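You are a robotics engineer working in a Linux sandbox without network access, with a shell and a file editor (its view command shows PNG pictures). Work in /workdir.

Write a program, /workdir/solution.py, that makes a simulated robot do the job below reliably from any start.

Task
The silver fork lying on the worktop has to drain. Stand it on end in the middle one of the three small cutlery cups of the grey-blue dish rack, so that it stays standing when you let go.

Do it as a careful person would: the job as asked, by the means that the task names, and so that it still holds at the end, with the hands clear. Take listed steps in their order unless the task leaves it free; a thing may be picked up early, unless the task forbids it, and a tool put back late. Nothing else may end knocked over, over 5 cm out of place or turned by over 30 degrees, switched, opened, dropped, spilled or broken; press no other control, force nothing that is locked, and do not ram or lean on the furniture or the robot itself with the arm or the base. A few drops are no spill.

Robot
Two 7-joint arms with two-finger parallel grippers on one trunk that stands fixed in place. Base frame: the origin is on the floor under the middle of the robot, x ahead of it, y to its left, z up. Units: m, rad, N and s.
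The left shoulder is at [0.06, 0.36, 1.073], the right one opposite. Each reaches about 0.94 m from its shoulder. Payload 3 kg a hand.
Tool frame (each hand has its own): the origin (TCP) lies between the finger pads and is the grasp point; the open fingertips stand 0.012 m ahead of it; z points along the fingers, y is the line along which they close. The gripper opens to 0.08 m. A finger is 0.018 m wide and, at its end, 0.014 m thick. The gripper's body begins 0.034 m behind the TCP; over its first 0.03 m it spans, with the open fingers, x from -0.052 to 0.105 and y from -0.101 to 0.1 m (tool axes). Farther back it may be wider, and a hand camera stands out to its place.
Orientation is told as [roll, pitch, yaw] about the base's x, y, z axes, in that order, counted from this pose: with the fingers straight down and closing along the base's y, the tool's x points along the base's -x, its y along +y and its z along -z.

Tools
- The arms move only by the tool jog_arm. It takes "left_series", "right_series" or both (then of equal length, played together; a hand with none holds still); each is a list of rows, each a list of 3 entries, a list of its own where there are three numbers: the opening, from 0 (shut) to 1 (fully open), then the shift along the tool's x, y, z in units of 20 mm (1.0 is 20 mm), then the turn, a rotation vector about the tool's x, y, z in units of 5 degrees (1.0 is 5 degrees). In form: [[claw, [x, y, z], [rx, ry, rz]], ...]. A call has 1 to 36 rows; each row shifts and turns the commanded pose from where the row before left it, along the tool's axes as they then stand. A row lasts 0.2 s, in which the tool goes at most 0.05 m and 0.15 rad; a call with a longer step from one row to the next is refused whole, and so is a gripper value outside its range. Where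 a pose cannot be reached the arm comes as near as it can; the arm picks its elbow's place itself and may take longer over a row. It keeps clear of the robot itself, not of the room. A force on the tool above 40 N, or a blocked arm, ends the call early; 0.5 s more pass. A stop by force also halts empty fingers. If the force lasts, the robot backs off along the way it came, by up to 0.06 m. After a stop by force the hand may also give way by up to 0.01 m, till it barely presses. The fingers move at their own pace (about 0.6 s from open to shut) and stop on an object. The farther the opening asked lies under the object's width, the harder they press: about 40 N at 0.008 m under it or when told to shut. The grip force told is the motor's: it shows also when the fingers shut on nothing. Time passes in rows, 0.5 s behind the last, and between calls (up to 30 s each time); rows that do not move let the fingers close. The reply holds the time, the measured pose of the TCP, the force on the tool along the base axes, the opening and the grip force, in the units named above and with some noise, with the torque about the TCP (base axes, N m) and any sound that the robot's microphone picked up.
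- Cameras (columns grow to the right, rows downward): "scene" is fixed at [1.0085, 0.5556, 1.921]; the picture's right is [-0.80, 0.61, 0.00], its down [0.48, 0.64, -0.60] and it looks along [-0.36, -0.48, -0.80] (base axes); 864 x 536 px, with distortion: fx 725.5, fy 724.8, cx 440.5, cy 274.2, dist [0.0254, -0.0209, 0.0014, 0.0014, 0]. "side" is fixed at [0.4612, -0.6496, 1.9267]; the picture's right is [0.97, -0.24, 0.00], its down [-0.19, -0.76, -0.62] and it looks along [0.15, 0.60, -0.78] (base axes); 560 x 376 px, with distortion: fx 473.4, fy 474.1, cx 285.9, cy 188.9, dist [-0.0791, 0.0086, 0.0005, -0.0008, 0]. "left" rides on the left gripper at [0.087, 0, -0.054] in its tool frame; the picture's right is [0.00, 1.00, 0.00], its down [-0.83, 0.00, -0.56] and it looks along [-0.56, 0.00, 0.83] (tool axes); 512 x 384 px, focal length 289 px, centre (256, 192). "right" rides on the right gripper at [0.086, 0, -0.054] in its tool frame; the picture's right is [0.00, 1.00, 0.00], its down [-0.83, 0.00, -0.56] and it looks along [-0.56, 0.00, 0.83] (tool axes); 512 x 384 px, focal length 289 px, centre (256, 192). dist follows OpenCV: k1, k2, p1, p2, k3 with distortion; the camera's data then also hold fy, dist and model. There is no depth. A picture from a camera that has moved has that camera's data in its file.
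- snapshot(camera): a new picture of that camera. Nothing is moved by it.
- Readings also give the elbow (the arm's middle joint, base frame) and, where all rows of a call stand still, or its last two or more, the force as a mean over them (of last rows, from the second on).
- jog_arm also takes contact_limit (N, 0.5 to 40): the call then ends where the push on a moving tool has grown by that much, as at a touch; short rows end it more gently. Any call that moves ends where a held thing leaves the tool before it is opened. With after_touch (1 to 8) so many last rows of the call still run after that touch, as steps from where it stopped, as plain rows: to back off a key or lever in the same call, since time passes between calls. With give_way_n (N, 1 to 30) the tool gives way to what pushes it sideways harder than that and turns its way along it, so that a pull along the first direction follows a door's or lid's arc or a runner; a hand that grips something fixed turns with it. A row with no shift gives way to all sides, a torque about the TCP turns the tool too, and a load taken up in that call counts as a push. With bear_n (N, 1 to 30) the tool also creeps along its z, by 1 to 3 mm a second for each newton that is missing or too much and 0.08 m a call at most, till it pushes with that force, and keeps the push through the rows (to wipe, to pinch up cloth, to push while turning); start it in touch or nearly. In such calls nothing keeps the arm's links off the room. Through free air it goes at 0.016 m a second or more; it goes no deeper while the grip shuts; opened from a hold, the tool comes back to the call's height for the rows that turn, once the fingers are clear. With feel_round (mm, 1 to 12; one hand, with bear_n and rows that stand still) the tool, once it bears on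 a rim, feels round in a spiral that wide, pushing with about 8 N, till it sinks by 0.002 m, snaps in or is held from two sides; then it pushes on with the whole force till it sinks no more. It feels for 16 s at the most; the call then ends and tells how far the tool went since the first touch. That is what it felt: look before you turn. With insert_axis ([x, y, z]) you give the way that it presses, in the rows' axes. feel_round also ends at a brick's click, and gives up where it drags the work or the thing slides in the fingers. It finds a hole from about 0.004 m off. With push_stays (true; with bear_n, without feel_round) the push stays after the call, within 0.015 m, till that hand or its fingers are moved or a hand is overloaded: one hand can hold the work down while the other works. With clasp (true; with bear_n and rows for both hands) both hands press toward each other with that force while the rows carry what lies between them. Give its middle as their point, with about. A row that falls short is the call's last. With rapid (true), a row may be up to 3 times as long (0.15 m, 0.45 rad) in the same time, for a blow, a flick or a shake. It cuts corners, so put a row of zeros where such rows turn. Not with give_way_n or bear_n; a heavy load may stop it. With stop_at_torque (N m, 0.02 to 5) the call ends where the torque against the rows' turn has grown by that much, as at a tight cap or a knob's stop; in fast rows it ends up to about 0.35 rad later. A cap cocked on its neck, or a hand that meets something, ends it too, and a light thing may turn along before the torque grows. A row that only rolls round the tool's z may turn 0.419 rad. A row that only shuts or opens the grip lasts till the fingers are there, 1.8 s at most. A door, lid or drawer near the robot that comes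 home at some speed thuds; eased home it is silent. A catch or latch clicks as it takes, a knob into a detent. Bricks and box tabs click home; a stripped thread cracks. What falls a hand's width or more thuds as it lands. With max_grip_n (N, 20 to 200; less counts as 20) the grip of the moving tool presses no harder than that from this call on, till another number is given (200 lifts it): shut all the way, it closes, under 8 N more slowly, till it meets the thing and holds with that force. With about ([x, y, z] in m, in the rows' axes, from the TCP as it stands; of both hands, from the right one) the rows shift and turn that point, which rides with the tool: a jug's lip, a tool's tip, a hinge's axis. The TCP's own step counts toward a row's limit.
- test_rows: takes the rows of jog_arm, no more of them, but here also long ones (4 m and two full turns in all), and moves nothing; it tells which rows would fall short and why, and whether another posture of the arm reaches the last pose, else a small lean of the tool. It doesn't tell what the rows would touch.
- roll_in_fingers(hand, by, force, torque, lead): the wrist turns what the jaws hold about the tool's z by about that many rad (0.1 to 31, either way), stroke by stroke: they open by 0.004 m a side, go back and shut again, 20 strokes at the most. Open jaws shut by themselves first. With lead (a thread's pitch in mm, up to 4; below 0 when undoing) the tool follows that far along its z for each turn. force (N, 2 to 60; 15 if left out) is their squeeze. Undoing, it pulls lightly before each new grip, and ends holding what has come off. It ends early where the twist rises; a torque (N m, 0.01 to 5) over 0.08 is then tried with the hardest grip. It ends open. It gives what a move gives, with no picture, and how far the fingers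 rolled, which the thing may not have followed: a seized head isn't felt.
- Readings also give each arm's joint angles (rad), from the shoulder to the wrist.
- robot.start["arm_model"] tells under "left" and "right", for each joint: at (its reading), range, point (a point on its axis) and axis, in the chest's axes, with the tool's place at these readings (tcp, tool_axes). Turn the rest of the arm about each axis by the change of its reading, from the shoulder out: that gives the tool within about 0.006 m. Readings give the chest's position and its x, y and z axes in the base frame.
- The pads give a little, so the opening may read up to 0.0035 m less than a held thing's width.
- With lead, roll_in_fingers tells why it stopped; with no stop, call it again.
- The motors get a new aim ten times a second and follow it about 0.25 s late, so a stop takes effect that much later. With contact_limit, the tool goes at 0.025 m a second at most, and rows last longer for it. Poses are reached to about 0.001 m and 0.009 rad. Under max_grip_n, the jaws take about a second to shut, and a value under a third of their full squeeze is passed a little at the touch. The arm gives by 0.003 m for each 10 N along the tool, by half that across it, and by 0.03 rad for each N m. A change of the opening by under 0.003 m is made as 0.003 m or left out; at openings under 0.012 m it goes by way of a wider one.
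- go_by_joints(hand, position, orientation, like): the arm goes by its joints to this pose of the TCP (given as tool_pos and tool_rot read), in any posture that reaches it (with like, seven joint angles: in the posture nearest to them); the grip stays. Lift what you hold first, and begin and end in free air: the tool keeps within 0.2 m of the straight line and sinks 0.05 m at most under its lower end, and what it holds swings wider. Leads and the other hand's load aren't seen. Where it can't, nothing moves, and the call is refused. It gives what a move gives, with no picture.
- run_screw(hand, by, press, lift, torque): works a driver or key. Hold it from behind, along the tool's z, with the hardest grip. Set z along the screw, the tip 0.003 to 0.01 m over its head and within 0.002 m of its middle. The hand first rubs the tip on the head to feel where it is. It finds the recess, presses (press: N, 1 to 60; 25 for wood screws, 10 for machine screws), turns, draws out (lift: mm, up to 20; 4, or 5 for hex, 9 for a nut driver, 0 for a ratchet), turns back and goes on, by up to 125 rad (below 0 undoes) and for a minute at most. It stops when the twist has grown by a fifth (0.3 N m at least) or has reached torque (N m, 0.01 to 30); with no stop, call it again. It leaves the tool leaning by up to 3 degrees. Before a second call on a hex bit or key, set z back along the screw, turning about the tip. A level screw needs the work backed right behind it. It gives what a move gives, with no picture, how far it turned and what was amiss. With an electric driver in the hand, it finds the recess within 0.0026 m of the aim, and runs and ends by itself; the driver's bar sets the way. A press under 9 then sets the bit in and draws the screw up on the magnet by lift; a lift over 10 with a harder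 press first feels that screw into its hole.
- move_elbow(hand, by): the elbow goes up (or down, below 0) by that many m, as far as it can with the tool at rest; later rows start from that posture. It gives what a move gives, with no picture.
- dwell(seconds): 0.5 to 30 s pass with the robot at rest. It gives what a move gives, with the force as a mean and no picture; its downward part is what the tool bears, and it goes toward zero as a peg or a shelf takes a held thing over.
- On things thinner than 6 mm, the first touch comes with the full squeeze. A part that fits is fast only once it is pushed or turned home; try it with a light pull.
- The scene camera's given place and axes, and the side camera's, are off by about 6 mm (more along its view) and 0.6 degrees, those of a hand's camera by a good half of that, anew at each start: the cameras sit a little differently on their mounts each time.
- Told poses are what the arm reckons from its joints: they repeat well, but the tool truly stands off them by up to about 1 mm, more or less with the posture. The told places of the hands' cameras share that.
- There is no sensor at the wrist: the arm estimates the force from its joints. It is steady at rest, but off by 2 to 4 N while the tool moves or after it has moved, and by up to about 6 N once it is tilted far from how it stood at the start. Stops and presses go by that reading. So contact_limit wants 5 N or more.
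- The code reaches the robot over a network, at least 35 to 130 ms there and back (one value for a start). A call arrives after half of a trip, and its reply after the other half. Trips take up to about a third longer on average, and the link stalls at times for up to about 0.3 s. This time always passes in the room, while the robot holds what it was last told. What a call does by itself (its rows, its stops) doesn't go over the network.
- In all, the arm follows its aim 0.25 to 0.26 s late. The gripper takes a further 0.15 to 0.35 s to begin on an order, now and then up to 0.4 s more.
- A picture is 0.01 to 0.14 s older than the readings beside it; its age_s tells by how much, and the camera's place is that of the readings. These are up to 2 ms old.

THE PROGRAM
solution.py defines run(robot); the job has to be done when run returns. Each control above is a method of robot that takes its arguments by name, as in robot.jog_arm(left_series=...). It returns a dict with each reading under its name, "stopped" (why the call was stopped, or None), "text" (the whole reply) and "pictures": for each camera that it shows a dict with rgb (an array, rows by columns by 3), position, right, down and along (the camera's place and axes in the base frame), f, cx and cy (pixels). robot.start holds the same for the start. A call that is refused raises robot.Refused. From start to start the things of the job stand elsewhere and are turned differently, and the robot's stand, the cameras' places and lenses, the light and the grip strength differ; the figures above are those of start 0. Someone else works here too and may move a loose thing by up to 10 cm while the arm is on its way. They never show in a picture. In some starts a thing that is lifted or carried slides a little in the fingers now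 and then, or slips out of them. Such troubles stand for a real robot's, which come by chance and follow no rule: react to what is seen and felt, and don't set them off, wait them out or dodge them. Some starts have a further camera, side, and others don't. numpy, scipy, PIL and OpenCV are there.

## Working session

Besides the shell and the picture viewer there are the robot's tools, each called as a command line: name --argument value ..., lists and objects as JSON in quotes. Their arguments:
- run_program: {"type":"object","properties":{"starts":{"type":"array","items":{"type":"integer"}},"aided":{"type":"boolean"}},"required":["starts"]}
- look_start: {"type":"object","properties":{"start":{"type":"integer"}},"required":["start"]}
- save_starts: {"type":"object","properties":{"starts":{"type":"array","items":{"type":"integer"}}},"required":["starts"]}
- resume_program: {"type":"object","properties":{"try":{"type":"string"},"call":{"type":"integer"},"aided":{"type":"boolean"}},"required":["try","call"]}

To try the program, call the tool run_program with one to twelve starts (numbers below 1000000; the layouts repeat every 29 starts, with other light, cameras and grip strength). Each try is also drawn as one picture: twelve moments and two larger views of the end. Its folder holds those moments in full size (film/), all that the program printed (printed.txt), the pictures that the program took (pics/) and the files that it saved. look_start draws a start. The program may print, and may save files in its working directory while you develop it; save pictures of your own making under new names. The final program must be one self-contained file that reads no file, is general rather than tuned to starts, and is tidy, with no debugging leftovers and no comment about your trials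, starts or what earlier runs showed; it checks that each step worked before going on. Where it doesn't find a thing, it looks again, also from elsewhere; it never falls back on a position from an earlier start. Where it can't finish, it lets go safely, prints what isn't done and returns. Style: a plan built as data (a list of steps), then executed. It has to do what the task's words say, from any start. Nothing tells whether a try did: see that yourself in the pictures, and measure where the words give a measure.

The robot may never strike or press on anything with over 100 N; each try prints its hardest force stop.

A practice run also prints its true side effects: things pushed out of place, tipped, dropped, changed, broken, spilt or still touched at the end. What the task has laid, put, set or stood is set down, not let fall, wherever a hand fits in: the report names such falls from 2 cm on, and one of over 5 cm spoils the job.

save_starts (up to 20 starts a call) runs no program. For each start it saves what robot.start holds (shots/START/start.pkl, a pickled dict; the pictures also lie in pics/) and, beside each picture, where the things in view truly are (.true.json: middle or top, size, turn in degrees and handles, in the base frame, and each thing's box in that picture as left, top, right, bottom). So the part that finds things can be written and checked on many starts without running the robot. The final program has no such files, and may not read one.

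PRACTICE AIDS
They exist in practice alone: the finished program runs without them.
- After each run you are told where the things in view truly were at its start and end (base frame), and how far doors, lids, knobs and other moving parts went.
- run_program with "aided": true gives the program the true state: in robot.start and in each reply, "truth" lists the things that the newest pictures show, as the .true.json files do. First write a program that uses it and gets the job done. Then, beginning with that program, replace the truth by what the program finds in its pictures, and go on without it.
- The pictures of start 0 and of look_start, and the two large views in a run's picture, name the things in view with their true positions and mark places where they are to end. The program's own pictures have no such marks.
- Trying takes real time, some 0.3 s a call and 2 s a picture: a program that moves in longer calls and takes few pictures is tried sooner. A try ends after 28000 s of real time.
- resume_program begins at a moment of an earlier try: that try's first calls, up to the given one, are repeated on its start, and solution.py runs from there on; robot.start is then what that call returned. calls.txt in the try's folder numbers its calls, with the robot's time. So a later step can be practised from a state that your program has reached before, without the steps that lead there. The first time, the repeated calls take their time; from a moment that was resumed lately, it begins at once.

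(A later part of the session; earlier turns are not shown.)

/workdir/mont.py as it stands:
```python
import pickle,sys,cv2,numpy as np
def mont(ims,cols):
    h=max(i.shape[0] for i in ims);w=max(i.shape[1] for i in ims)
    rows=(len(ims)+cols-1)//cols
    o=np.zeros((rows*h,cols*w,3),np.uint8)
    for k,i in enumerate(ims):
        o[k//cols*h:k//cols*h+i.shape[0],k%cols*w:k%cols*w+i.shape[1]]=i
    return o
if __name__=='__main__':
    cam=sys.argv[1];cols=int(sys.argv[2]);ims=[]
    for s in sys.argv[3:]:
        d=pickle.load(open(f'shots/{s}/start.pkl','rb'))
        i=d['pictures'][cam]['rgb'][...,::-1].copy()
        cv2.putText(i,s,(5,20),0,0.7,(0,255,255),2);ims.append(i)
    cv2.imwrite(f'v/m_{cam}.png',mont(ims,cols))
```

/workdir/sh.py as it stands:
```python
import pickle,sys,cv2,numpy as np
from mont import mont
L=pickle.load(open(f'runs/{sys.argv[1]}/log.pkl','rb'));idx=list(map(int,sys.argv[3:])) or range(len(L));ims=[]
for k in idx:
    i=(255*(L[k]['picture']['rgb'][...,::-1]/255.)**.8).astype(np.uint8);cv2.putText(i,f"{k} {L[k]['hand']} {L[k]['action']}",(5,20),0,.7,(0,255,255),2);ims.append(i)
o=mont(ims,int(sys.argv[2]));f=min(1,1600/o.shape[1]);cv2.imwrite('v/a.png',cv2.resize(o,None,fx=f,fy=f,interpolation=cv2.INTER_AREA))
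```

```bash
cd /workdir && cat > dv.sh <<'E'
#!/bin/bash
# short view of a run's log
grep -v '^   t=' /workdir/runs/$1/dev.txt | sed "s/np.float64//g; s/'centre': //; s/'foot_top_z'/z/" | cut -c1-${2:-150}
E
chmod +x dv.sh; ./dv.sh 012_start0; echo; ./dv.sh 012_start15 | head -50
```

```text
STEP let_go []
STEP lift_clear []
STEP find_rack []
   look 0 t=-1.0 left {[0.714, -0.128, 0.911], 'yaw': 91.0, 'tilt': 0, z: [0.9, 0.922]}
      M match_rack 0.83 [0.7484, 0.1786, 0.988] 0.0  
STEP find_toaster []
   look 1 t=-1.0 right {[0.714, -0.128, 0.911], 'yaw': 91.0, 'tilt': 0, z: [0.9, 0.922]}
      M match_toaster 0.85 [0.8988, -0.2702, 1.005] 0.8  
STEP find_cutlery []
   look 2 t=-1.0 right {[0.714, -0.128, 0.911], 'yaw': 91.0, 'tilt': 0, z: [0.9, 0.922]}
      M match_fork 0.68 [0.7125, -0.1304, 0.9] 91.3  err -2.4 1.6 0.3
      M match_spoon 0.56 [0.7717, -0.2994, 0.9] -0.7  
STEP open_to [(0.025799999999999997)]
STEP travel ['right', [0.23, 0.46, -0.05, 1.7, 0.66, 0.99, 1.36]]
STEP close_in [Grip(along=-0.03, facing=1, tilt=30), 0.02]
   look 3 t=-1.0 right {[0.714, -0.128, 0.911], 'yaw': 91.0, 'tilt': 0, z: [0.9, 0.922]}
      M follow_lying 0.78 [0.7134, -0.1295, 0.9] 91.2  err -1.5 0.6 0.2 share 1.00
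STEP close_in [Grip(along=-0.03, facing=1, tilt=30), 0.006]
   look 4 t=-1.0 right {[0.714, -0.128, 0.911], 'yaw': 91.0, 'tilt': 0, z: [0.9, 0.922]}
      M follow_lying 0.82 [0.7135, -0.1287, 0.9] 91.0  err -0.7 0.5 0.0 share 0.74
STEP feel_for_worktop []
STEP take_hold [Grip(along=-0.03, facing=1, tilt=30)]
   look 5 t=-1.0 right {[0.714, -0.128, 0.911], 'yaw': 91.0, 'tilt': 0, z: [0.9, 0.922]}
      M follow_lying 0.85 [0.7137, -0.1291, 0.9] 91.0  err -1.1 0.3 0.0 share 0.62
STEP rise [0.035]
STEP check_hold []
   look 6 t=-1.0 right {[0.714, -0.128, 0.945], 'yaw': 91.0, 'tilt': 0, z: [0.934, 0.956]}
      M follow_held 0.88 [0.7137, -0.129, 0.9353] 91.2  moved 1.0 mm 1.3 deg share 0.49
STEP carry_to_cup []
STEP aim_at_cup []
   look 7 t=-1.0 left {[0.751, 0.179, 1.109], 'yaw': -1.0, 'tilt': 91, z: [1.011, 1.207]}
      M follow_rack 0.64 [0.7487, 0.1781, 0.988] 0.0  moved 0.5 mm 0.0 deg
   look 8 t=-1.0 right {[0.75, 0.18, 1.11], 'yaw': -1.0, 'tilt': 91, z: [1.012, 1.207]}
      M follow_held 0.73 [0.7627, 0.1808, 1.1075] -2.5  moved 3.1 mm 1.6 deg share 0.50
STEP lower_into_cup []
PRINT Setback: the fork slipped out of the fingers.
STEP let_go []
STEP withdraw []
STEP check_standing []
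   look 9 t=-1.0 right {[0.768, 0.181, 0.996], 'yaw': -173.0, 'tilt': 76, z: [0.899, 1.094]}
   look 10 t=-1.0 left {[0.768, 0.181, 0.996], 'yaw': -173.0, 'tilt': 76, z: [0.899, 1.094]}
      M match_standing 0.72 [0.7804, 0.1793, 0.993] -170.4  lean 14
PRINT The fork stands in the middle cup.

STEP let_go []
STEP lift_clear []
STEP find_rack []
   look 0 t=-1.0 left {[0.858, -0.116, 0.911], 'yaw': -171.0, 'tilt': 0, z: [0.9, 0.922]}
      M match_rack 0.74 [0.6472, 0.227, 0.988] 0.5  
STEP find_toaster []
   look 1 t=-1.0 right {[0.858, -0.116, 0.911], 'yaw': -171.0, 'tilt': 0, z: [0.9, 0.922]}
      M match_toaster 0.88 [0.7985, -0.2218, 1.005] -0.2  
STEP find_cutlery []
   look 2 t=-1.0 right {[0.858, -0.116, 0.911], 'yaw': -171.0, 'tilt': 0, z: [0.9, 0.922]}
      M match_fork 0.49 [0.7597, 0.0496, 0.9132] 178.1 DOWN err 71.2 -179.0 -10.9
   look 3 t=-1.0 right {[0.858, -0.116, 0.911], 'yaw': -171.0, 'tilt': 0, z: [0.9, 0.922]}
      M match_fork 0.52 [0.8584, -0.1182, 0.9] -171.5  err -0.1 2.3 -0.5
   look 4 t=-1.0 right {[0.858, -0.116, 0.911], 'yaw': -171.0, 'tilt': 0, z: [0.9, 0.922]}
      M match_fork 0.50 [0.8567, -0.1164, 0.9] -171.8  err 1.4 0.2 -0.8
   look 5 t=-1.0 right {[0.858, -0.116, 0.911], 'yaw': -171.0, 'tilt': 0, z: [0.9, 0.922]}
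      M match_fork 0.49 [0.8117, 0.0636, 0.9] -175.6  err 17.7 -184.6 -4.6
PRINT Setback: the fork was not found on the worktop.
STEP let_go []
STEP lift_clear []
STEP find_rack []
   look 6 t=-1.0 left {[0.858, -0.116, 0.911], 'yaw': -171.0, 'tilt': 0, z: [0.9, 0.922]}
      M follow_rack 0.64 [0.647, 0.2286, 0.988] 0.4  moved 1.5 mm 0.1 deg
STEP find_toaster []
STEP find_cutlery []
   look 7 t=-1.0 right {[0.858, -0.116, 0.911], 'yaw': -171.0, 'tilt': 0, z: [0.9, 0.922]}
      M match_fork 0.48 [0.8569, -0.1173, 0.9] -172.0  err 1.3 1.1 -1.0
   look 8 t=-1.0 right {[0.858, -0.116, 0.911], 'yaw': -171.0, 'tilt': 0, z: [0.9, 0.922]}
      M match_fork 0.50 [0.6973, 0.0461, 0.9134] -0.6 DOWN err 133.4 -185.2 170.4
   look 9 t=-1.0 right {[0.858, -0.116, 0.911], 'yaw': -171.0, 'tilt': 0, z: [0.9, 0.922]}
      M match_fork 0.45 [0.7774, 0.1139, 0.9] -3.5  err 43.6 -239.6 167.5
   look 10 t=-1.0 right {[0.858, -0.116, 0.911], 'yaw': -171.0, 'tilt': 0, z: [0.9, 0.922]}
      M match_fork 0.51 [0.8567, -0.1163, 0.9] -171.6  err 1.3 0.1 -0.6
   look 11 t=-1.0 right {[0.858, -0.116, 0.911], 'yaw': -171.0, 'tilt': 0, z: [0.9, 0.922]}
      M match_fork 0.46 [0.8175, 0.0634, 0.9] -175.7  err 12.0 -183.5 -4.7
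PRINT Setback: the fork was not found on the worktop.
STEP let_go []
STEP lift_clear []
STEP find_rack []
   look 12 t=-1.0 left {[0.858, -0.116, 0.911], 'yaw': -171.0, 'tilt': 0, z: [0.9, 0.922]}
      M follow_rack 0.65 [0.647, 0.2291, 0.988] 0.4  moved 2.1 mm 0.1 deg
STEP find_toaster []
STEP find_cutlery []
   look 13 t=-1.0 right {[0.858, -0.116, 0.911], 'yaw': -171.0, 'tilt': 0, z: [0.9, 0.922]}
      M match_fork 0.48 [0.7592, 0.0502, 0.9132] 178.3 DOWN err 71.6 -179.6 -10.7
   look 14 t=-1.0 right {[0.858, -0.116, 0.911], 'yaw': -171.0, 'tilt': 0, z: [0.9, 0.922]}
      M match_fork 0.53 [0.8583, -0.1183, 0.9] -171.0  err 0.1 2.3 0.0
   look 15 t=-1.0 right {[0.858, -0.116, 0.911], 'yaw': -171.0, 'tilt': 0, z: [0.9, 0.922]}
      M match_fork 0.56 [0.859, -0.117, 0.9] -170.9  err -0.9 1.2 0.1
   look 16 t=-1.0 right {[0.858, -0.116, 0.911], 'yaw': -171.0, 'tilt': 0, z: [0.9, 0.922]}
```

```bash
cd /workdir && ./dv.sh 012_start27 | grep -v '^STEP \(open\|travel\|feel\|rise\|lift\|find_to\|let\)' | head -150
```

```text
STEP find_rack []
   look 0 t=-1.0 left {[0.741, -0.17, 0.911], 'yaw': 71.0, 'tilt': 0, z: [0.9, 0.922]}
      M match_rack 0.63 [0.6501, 0.178, 0.988] 0.1  
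   look 1 t=-1.0 right {[0.741, -0.17, 0.911], 'yaw': 71.0, 'tilt': 0, z: [0.9, 0.922]}
      M match_toaster 0.85 [0.7977, -0.2701, 1.005] 0.4  
STEP find_cutlery []
   look 2 t=-1.0 right {[0.741, -0.17, 0.911], 'yaw': 71.0, 'tilt': 0, z: [0.9, 0.922]}
      M match_fork 0.53 [0.7386, -0.1699, 0.9] 71.2  err -0.7 2.3 0.2
   look 3 t=-1.0 right {[0.741, -0.17, 0.911], 'yaw': 71.0, 'tilt': 0, z: [0.9, 0.922]}
      M match_fork 0.75 [0.7401, -0.1702, 0.9] 70.7  err -0.4 0.8 -0.3
      M match_spoon 0.58 [0.6692, -0.298, 0.9] -1.2  
STEP close_in [Grip(along=0.08, facing=1, tilt=15), 0.02]
   look 4 t=-1.0 right {[0.741, -0.17, 0.911], 'yaw': 71.0, 'tilt': 0, z: [0.9, 0.922]}
      M follow_lying 0.82 [0.7405, -0.1702, 0.9] 70.7  err -0.3 0.4 -0.3 share 0.80
STEP close_in [Grip(along=0.08, facing=1, tilt=15), 0.006]
   look 5 t=-1.0 right {[0.741, -0.17, 0.911], 'yaw': 71.0, 'tilt': 0, z: [0.9, 0.922]}
      M follow_lying 0.77 [0.7403, -0.1698, 0.9] 70.4  err -0.0 0.7 -0.6 share 0.57
STEP take_hold [Grip(along=0.08, facing=1, tilt=15)]
   look 6 t=-1.0 right {[0.741, -0.17, 0.911], 'yaw': 71.0, 'tilt': 0, z: [0.9, 0.922]}
      M follow_lying 0.64 [0.7413, -0.1676, 0.9] 70.6  err 2.3 0.5 -0.4 share 0.51
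STEP check_hold []
   look 7 t=-1.0 right {[0.74, -0.17, 0.946], 'yaw': 71.0, 'tilt': 0, z: [0.935, 0.957]}
      M follow_held 0.77 [0.7397, -0.1693, 0.9347] 70.2  moved 1.7 mm 1.2 deg share 0.35
STEP lay_down []
STEP find_rack []
   look 8 t=-1.0 left {[0.67, -0.153, 0.911], 'yaw': 71.0, 'tilt': 0, z: [0.9, 0.922]}
      M follow_rack 0.56 [0.6497, 0.1776, 0.988] 0.4  moved 0.7 mm 0.3 deg
STEP find_cutlery []
   look 9 t=-1.0 right {[0.67, -0.153, 0.911], 'yaw': 71.0, 'tilt': 0, z: [0.9, 0.922]}
      M match_fork 0.62 [0.6687, -0.1526, 0.9] 70.6  err -0.1 1.3 -0.4
      M match_spoon 0.56 [0.6705, -0.2982, 0.9] -1.3  
STEP close_in [Grip(along=-0.03, facing=1, tilt=30), 0.02]
   look 10 t=-1.0 right {[0.67, -0.153, 0.911], 'yaw': 71.0, 'tilt': 0, z: [0.9, 0.922]}
      M follow_lying 0.82 [0.6696, -0.1543, 0.9] 70.5  err -1.3 -0.0 -0.5 share 1.00
STEP close_in [Grip(along=-0.03, facing=1, tilt=30), 0.006]
   look 11 t=-1.0 right {[0.67, -0.153, 0.911], 'yaw': 71.0, 'tilt': 0, z: [0.9, 0.922]}
      M follow_lying 0.84 [0.6694, -0.1544, 0.9] 70.4  err -1.5 0.2 -0.6 share 0.73
STEP take_hold [Grip(along=-0.03, facing=1, tilt=30)]
   look 12 t=-1.0 right {[0.67, -0.153, 0.911], 'yaw': 71.0, 'tilt': 0, z: [0.9, 0.922]}
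      M follow_lying 0.86 [0.6698, -0.1543, 0.9] 70.6  err -1.3 -0.2 -0.4 share 0.59
STEP check_hold []
   look 13 t=-1.0 right {[0.669, -0.154, 0.946], 'yaw': 71.0, 'tilt': 0, z: [0.935, 0.957]}
      M follow_held 0.86 [0.669, -0.1543, 0.9347] 70.4  moved 0.2 mm 0.8 deg share 0.48
STEP carry_to_cup []
PRINT Setback: the fork slipped out of the fingers.
STEP find_rack []
   look 14 t=-1.0 left {[0.641, -0.206, 0.911], 'yaw': 62.0, 'tilt': 0, z: [0.9, 0.922]}
      M follow_rack 0.56 [0.6496, 0.1777, 0.988] 0.4  moved 0.6 mm 0.3 deg
STEP find_cutlery []
   look 15 t=-1.0 right {[0.641, -0.206, 0.911], 'yaw': 62.0, 'tilt': 0, z: [0.9, 0.922]}
      M match_fork 0.68 [0.6397, -0.2053, 0.9] 62.3  err 0.0 1.5 0.3
      M match_spoon 0.57 [0.6636, -0.2949, 0.9] 2.1  
STEP close_in [Grip(along=-0.03, facing=1, tilt=16), 0.02]
   look 16 t=-1.0 right {[0.641, -0.206, 0.911], 'yaw': 62.0, 'tilt': 0, z: [0.9, 0.922]}
      M follow_lying 0.82 [0.6407, -0.2071, 0.9] 62.1  err -1.1 -0.3 0.1 share 0.80
STEP close_in [Grip(along=-0.03, facing=1, tilt=16), 0.006]
   look 17 t=-1.0 right {[0.641, -0.206, 0.911], 'yaw': 62.0, 'tilt': 0, z: [0.9, 0.922]}
      M follow_lying 0.88 [0.6411, -0.2067, 0.9] 62.0  err -0.6 -0.4 0.0 share 0.65
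STEP take_hold [Grip(along=-0.03, facing=1, tilt=16)]
   look 18 t=-1.0 right {[0.641, -0.206, 0.911], 'yaw': 62.0, 'tilt': 0, z: [0.9, 0.922]}
      M follow_lying 0.84 [0.6412, -0.207, 0.9] 62.1  err -0.8 -0.7 0.1 share 0.51
STEP check_hold []
   look 19 t=-1.0 right {[0.641, -0.207, 0.946], 'yaw': 62.0, 'tilt': 0, z: [0.935, 0.957]}
      M follow_held 0.85 [0.6412, -0.2078, 0.9357] 62.2  moved 0.5 mm 1.2 deg share 0.37
STEP carry_to_cup []
STEP aim_at_cup []
   look 20 t=-1.0 left {[0.654, 0.179, 1.111], 'yaw': 26.0, 'tilt': 91, z: [1.013, 1.209]}
      M follow_rack 0.54 [0.6495, 0.1774, 0.988] 0.3  moved 0.9 mm 0.1 deg
   look 21 t=-1.0 right {[0.654, 0.179, 1.111], 'yaw': 27.0, 'tilt': 91, z: [1.013, 1.208]}
      M follow_held 0.70 [0.6635, 0.1801, 1.1114] 22.1  moved 1.6 mm 2.4 deg share 0.38
PRINT Setback: the fork sits badly in the fingers.
STEP carry_back []
STEP lay_down []
STEP find_rack []
   look 22 t=-1.0 left {[0.642, -0.206, 0.911], 'yaw': 62.0, 'tilt': 0, z: [0.9, 0.922]}
      M follow_rack 0.55 [0.6495, 0.1775, 0.988] 0.3  moved 0.8 mm 0.2 deg
STEP find_cutlery []
   look 23 t=-1.0 right {[0.642, -0.206, 0.911], 'yaw': 62.0, 'tilt': 0, z: [0.9, 0.922]}
      M match_fork 0.68 [0.6406, -0.2049, 0.9] 62.1  err 0.4 1.7 0.1
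      M match_spoon 0.54 [0.6639, -0.2949, 0.9] 2.2  
STEP close_in [Grip(along=-0.03, facing=1, tilt=16), 0.02]
   look 24 t=-1.0 right {[0.642, -0.206, 0.911], 'yaw': 62.0, 'tilt': 0, z: [0.9, 0.922]}
      M follow_lying 0.83 [0.6417, -0.207, 0.9] 61.9  err -1.0 -0.2 -0.1 share 0.80
STEP close_in [Grip(along=-0.03, facing=1, tilt=16), 0.006]
   look 25 t=-1.0 right {[0.642, -0.206, 0.911], 'yaw': 62.0, 'tilt': 0, z: [0.9, 0.922]}
      M follow_lying 0.87 [0.6417, -0.207, 0.9] 61.9  err -1.0 -0.2 -0.1 share 0.63
STEP take_hold [Grip(along=-0.03, facing=1, tilt=16)]
   look 26 t=-1.0 right {[0.642, -0.206, 0.911], 'yaw': 62.0, 'tilt': 0, z: [0.9, 0.922]}
      M follow_lying 0.84 [0.6415, -0.2071, 0.9] 61.9  err -1.2 -0.1 -0.1 share 0.50
STEP check_hold []
   look 27 t=-1.0 right {[0.641, -0.206, 0.946], 'yaw': 62.0, 'tilt': 0, z: [0.935, 0.957]}
      M follow_held 0.85 [0.6414, -0.2066, 0.936] 61.5  moved 0.9 mm 1.1 deg share 0.37
STEP carry_to_cup []
STEP aim_at_cup []
   look 28 t=-1.0 left {[0.655, 0.179, 1.111], 'yaw': 0.0, 'tilt': 93, z: [1.013, 1.209]}
      M follow_rack 0.56 [0.6495, 0.1773, 0.988] 0.3  moved 1.0 mm 0.2 deg
   look 29 t=-1.0 right {[0.655, 0.178, 1.111], 'yaw': 1.0, 'tilt': 93, z: [1.013, 1.209]}
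      M follow_held 0.81 [0.6653, 0.1797, 1.1125] 5.1  moved 4.0 mm 4.5 deg share 0.40
PRINT Setback: the fork sits badly in the fingers.
STEP carry_back []
PRINT Setback: the fork slipped out of the fingers.
STEP find_rack []
   look 30 t=-1.0 left {[0.636, -0.146, 0.911], 'yaw': 78.0, 'tilt': 0, z: [0.9, 0.922]}
      M follow_rack 0.54 [0.6495, 0.1775, 0.988] 0.3  moved 0.8 mm 0.2 deg
STEP find_cutlery []
   look 31 t=-1.0 right {[0.636, -0.146, 0.911], 'yaw': 78.0, 'tilt': 0, z: [0.9, 0.922]}
      M match_fork 0.69 [0.6349, -0.1454, 0.9] 77.7  err 0.4 1.2 -0.3
      M match_spoon 0.57 [0.6644, -0.2946, 0.9] 2.0  
STEP close_in [Grip(along=-0.03, facing=1, tilt=30), 0.02]
   look 32 t=-1.0 right {[0.636, -0.146, 0.911], 'yaw': 78.0, 'tilt': 0, z: [0.9, 0.922]}
      M follow_lying 0.81 [0.636, -0.1465, 0.9] 77.4  err -0.5 -0.1 -0.6 share 1.00
STEP close_in [Grip(along=-0.03, facing=1, tilt=30), 0.006]
   look 33 t=-1.0 right {[0.636, -0.146, 0.911], 'yaw': 78.0, 'tilt': 0, z: [0.9, 0.922]}
      M follow_lying 0.84 [0.6358, -0.1461, 0.9] 77.5  err -0.2 0.2 -0.5 share 0.72
STEP take_hold [Grip(along=-0.03, facing=1, tilt=30)]
   look 34 t=-1.0 right {[0.636, -0.146, 0.911], 'yaw': 78.0, 'tilt': 0, z: [0.9, 0.922]}
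      M follow_lying 0.88 [0.6361, -0.1462, 0.9] 77.5  err -0.2 -0.1 -0.5 share 0.59
STEP check_hold []
   look 35 t=-1.0 right {[0.635, -0.146, 0.946], 'yaw': 77.0, 'tilt': 0, z: [0.935, 0.957]}
      M follow_held 0.87 [0.6352, -0.1467, 0.9363] 76.9  moved 1.1 mm 1.0 deg share 0.48
STEP carry_to_cup []
STEP aim_at_cup []
   look 36 t=-1.0 left {[0.654, 0.178, 1.112], 'yaw': -162.0, 'tilt': 89, z: [1.015, 1.21]}
      M follow_rack 0.53 [0.6495, 0.1774, 0.988] 0.4  moved 0.9 mm 0.2 deg
   look 37 t=-1.0 right {[0.654, 0.178, 1.112], 'yaw': -165.0, 'tilt': 89, z: [1.015, 1.21]}
      M follow_held 0.75 [0.6627, 0.1787, 1.1124] 18.6  moved 2.9 mm 2.2 deg share 0.51
STEP lower_into_cup []
STEP withdraw []
STEP check_standing []
   look 38 t=-1.0 right {[0.668, 0.178, 0.996], 'yaw': -176.0, 'tilt': 76, z: [0.899, 1.094]}
   look 39 t=-1.0 left {[0.668, 0.178, 0.996], 'yaw': -176.0, 'tilt': 76, z: [0.899, 1.094]}
      M match_standing 0.66 [0.6793, 0.1779, 0.9934] -174.9  lean 15
PRINT The fork stands in the middle cup.
```

```bash
cd /workdir && grep -A12 'STEP aim_at' runs/012_start0/dev.txt | cut -c1-330; grep -A6 'STEP carry_to' runs/012_start27/dev.txt | cut -c1-330;  grep -A6 'STEP carry_back' runs/012_start27/dev.txt | cut -c1-330; python sh.py 012_start15 3 1 2 3 4 5 8
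```

```text
STEP aim_at_cup []
   look 7 t=-1.0 left {'centre': [0.751, 0.179, 1.109], 'yaw': -1.0, 'tilt': 91, 'foot_top_z': [1.011, 1.207]}
      M follow_rack 0.64 [0.7487, 0.1781, 0.988] 0.0  moved 0.5 mm 0.0 deg
   look 8 t=-1.0 right {'centre': [0.75, 0.18, 1.11], 'yaw': -1.0, 'tilt': 91, 'foot_top_z': [1.012, 1.207]}
      M follow_held 0.73 [0.7627, 0.1808, 1.1075] -2.5  moved 3.1 mm 1.6 deg share 0.50
   t=45.9 jog r [0.7433, 0.1775, 1.1414] [0.017, -1.044, 0.073] q [1.02, 0.77, -0.49, 1.16, -0.62, 0.48, 1.16]  F [0.2, -2.2, 1.3] w 0.0082  
STEP lower_into_cup []
   t=48.6 jog r [0.743, 0.1777, 1.092] [0.017, -1.045, 0.073] q [1.04, 0.82, -0.53, 1.22, -0.66, 0.41, 1.26]  F [-1.2, -1.2, 3.0] w 0.0082  
   t=51.6 jog r [0.7432, 0.1779, 1.0402] [0.005, -1.039, 0.084] q [1.06, 0.89, -0.57, 1.23, -0.69, 0.35, 1.35]  F [-0.1, -2.3, 3.1] w 0.0 stopped in row 11 (right hand): the held thing left the tool; the commanded pose is now the measured one 
PRINT Setback: the fork slipped out of the fingers.
STEP let_go []
   t=53.2 jog r [0.7432, 0.1779, 1.0402] [0.005, -1.039, 0.084] q [1.06, 0.89, -0.57, 1.23, -0.69, 0.35, 1.35]  F [-0.1, -2.4, 3.0] w 0.0319  
STEP withdraw []
STEP carry_to_cup []
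   t=82.6 go r [0.6347, -0.111, 1.0783] [0.202, 0.276, -1.473] q [0.42, 0.1, -0.05, 2.0, 0.3, 0.78, 1.69] dq 0.10 F [-0.3, -0.4, -1.6] w 0.0 stopped (right hand): the held thing left the tool; the commanded pose is now the measured one 
PRINT Setback: the fork slipped out of the fingers.
STEP let_go []
   t=84.1 jog r [0.6346, -0.111, 1.0784] [0.202, 0.276, -1.473] q [0.42, 0.1, -0.05, 2.0, 0.3, 0.78, 1.69]  F [-0.4, -0.4, -1.4] w 0.0259  
STEP lift_clear []
STEP find_rack []
--
STEP carry_to_cup []
   t=114.6 go r [0.6177, -0.1659, 1.0314] [0.175, 0.073, -1.656] q [0.7, 0.09, -0.37, 2.13, 0.04, 0.74, 1.97] dq 0.05 F [0.4, -0.6, -1.4] w 0.0081  
   t=115.8 go r [0.6218, -0.0965, 1.0634] [0.283, -0.159, -1.346] q [0.79, 0.12, -0.32, 2.02, -0.26, 0.79, 1.96] dq 0.04 F [0.4, -1.8, -0.8] w 0.0081  
   t=116.9 go r [0.6249, -0.0281, 1.0946] [0.349, -0.424, -1.054] q [0.87, 0.17, -0.28, 1.91, -0.55, 0.81, 1.92] dq 0.02 F [-0.1, -0.7, -2.0] w 0.0079  
   t=118.1 go r [0.6292, 0.0407, 1.1266] [0.372, -0.709, -0.773] q [0.95, 0.23, -0.25, 1.8, -0.84, 0.79, 1.86] dq 0.03 F [0.4, -0.6, -1.7] w 0.0079  
   t=119.3 go r [0.6325, 0.1093, 1.158] [0.309, -1.002, -0.449] q [0.92, 0.3, -0.15, 1.69, -1.17, 0.75, 1.82] dq 0.00 F [-0.5, -0.8, -3.3] w 0.0079  
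   t=120.6 go r [0.6489, 0.1784, 1.1406] [0.032, -1.274, 0.056] q [0.93, 0.47, -0.14, 1.54, -1.58, 0.65, 1.92] dq 0.01 F [0.4, 0.1, -2.3] w 0.0079  
--
STEP carry_to_cup []
   t=168.3 go r [0.6177, -0.164, 1.0305] [0.168, 0.07, -1.651] q [0.76, 0.1, -0.42, 2.12, 0.05, 0.75, 1.96] dq 0.04 F [0.5, -1.1, -1.3] w 0.0085  
   t=169.4 go r [0.622, -0.0954, 1.0627] [0.276, -0.167, -1.343] q [0.84, 0.13, -0.37, 2.01, -0.25, 0.8, 1.96] dq 0.02 F [-0.6, -0.4, -0.8] w 0.0079  
   t=170.6 go r [0.6258, -0.0273, 1.0942] [0.342, -0.438, -1.054] q [0.92, 0.18, -0.33, 1.9, -0.54, 0.82, 1.92] dq 0.03 F [1.5, -1.0, -1.8] w 0.0079  
   t=171.8 go r [0.6286, 0.0415, 1.1254] [0.36, -0.724, -0.764] q [0.91, 0.24, -0.21, 1.8, -0.86, 0.81, 1.87] dq 0.01 F [0.9, -0.6, -1.5] w 0.0079  
   t=173.0 go r [0.6324, 0.1099, 1.1573] [0.295, -1.012, -0.435] q [0.92, 0.3, -0.14, 1.69, -1.18, 0.76, 1.82] dq 0.01 F [1.0, -0.8, -3.1] w 0.0079  
   t=174.3 go r [0.6488, 0.1782, 1.1394] [-0.005, -1.288, 0.093] q [0.91, 0.47, -0.1, 1.55, -1.62, 0.67, 1.93] dq 0.01 F [0.5, 0.8, -3.4] w 0.0079  
--
STEP carry_to_cup []
   t=215.2 go r [0.6196, -0.1051, 1.0391] [0.18, 0.274, -1.382] q [0.39, 0.13, -0.01, 2.06, 0.34, 0.74, 1.56] dq 0.09 F [-1.2, 0.2, -0.8] w 0.0083  
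   t=216.5 go r [0.624, -0.0349, 1.0768] [0.281, -0.031, -1.044] q [0.62, 0.17, -0.1, 1.92, -0.02, 0.77, 1.58] dq 0.06 F [1.4, -0.4, -0.7] w 0.0083  
   t=217.7 go r [0.6273, 0.036, 1.1142] [0.31, -0.365, -0.728] q [0.82, 0.23, -0.18, 1.78, -0.35, 0.77, 1.53] dq 0.02 F [0.4, -1.3, 0.2] w 0.0083  
   t=218.8 go r [0.6309, 0.1079, 1.1524] [0.244, -0.709, -0.393] q [0.92, 0.32, -0.18, 1.64, -0.68, 0.75, 1.47] dq 0.05 F [0.7, -0.3, -1.1] w 0.0083  
   t=220.1 go r [0.6481, 0.1773, 1.1394] [-0.01, -1.035, 0.101] q [1.01, 0.48, -0.26, 1.52, -1.08, 0.58, 1.5] dq 0.04 F [1.6, -1.1, -2.4] w 0.0077  
STEP aim_at_cup []
STEP carry_back []
   t=125.2 go r [0.633, 0.1087, 1.1644] [0.312, -0.986, -0.457] q [0.91, 0.3, -0.14, 1.68, -1.14, 0.76, 1.79] dq 0.02 F [1.5, -0.5, -2.0] w 0.0079  
   t=126.5 go r [0.6293, 0.0404, 1.1311] [0.36, -0.682, -0.763] q [0.9, 0.23, -0.21, 1.79, -0.8, 0.8, 1.82] dq 0.02 F [0.7, -1.1, -2.3] w 0.0079  
   t=127.7 go r [0.6251, -0.028, 1.0982] [0.339, -0.393, -1.037] q [0.81, 0.16, -0.22, 1.9, -0.5, 0.81, 1.87] dq 0.09 F [0.8, -0.7, -1.9] w 0.0079  
   t=128.9 go r [0.6223, -0.0963, 1.0652] [0.274, -0.112, -1.339] q [0.71, 0.12, -0.24, 2.02, -0.2, 0.78, 1.92] dq 0.12 F [1.3, -0.2, -0.6] w 0.0079  
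   t=130.1 go r [0.6182, -0.165, 1.0316] [0.166, 0.132, -1.667] q [0.61, 0.08, -0.28, 2.14, 0.11, 0.72, 1.93] dq 0.14 F [-0.3, -0.3, -0.4] w 0.0079  
   t=131.5 go r [0.6272, -0.2334, 0.9486] [0.002, 0.332, -2.058] q [0.59, 0.21, -0.41, 2.21, 0.61, 0.61, 1.77] dq 0.01 F [1.0, -0.1, 0.1] w 0.0079  
--
STEP carry_back []
   t=178.6 go r [0.6331, 0.1092, 1.1616] [0.293, -0.99, -0.431] q [0.89, 0.3, -0.12, 1.68, -1.15, 0.76, 1.79] dq 0.01 F [0.4, -0.7, -1.9] w 0.0079  
   t=179.8 go r [0.6294, 0.0412, 1.1298] [0.345, -0.677, -0.742] q [0.87, 0.23, -0.18, 1.79, -0.79, 0.8, 1.8] dq 0.01 F [-0.3, -0.4, -2.5] w 0.0079  
   t=181.1 go r [0.6266, -0.0267, 1.0973] [0.326, -0.384, -1.025] q [0.87, 0.17, -0.28, 1.9, -0.47, 0.81, 1.84] dq 0.03 F [1.2, 1.0, -1.6] w 0.0079  
   t=182.2 go r [0.6222, -0.0955, 1.0642] [0.272, -0.098, -1.324] q [0.77, 0.12, -0.31, 2.02, -0.17, 0.77, 1.88] dq 0.01 F [0.6, -0.1, -1.3] w 0.0079  
   t=183.8 go r [0.6196, -0.163, 1.0328] [0.164, 0.162, -1.658] q [0.66, 0.08, -0.34, 2.14, 0.17, 0.72, 1.88] dq 0.03 F [0.6, 0.6, -1.8] w 0.0 stopped (right hand): the held thing left the tool; the commanded pose is now the measured one 
PRINT Setback: the fork slipped out of the fingers.
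```

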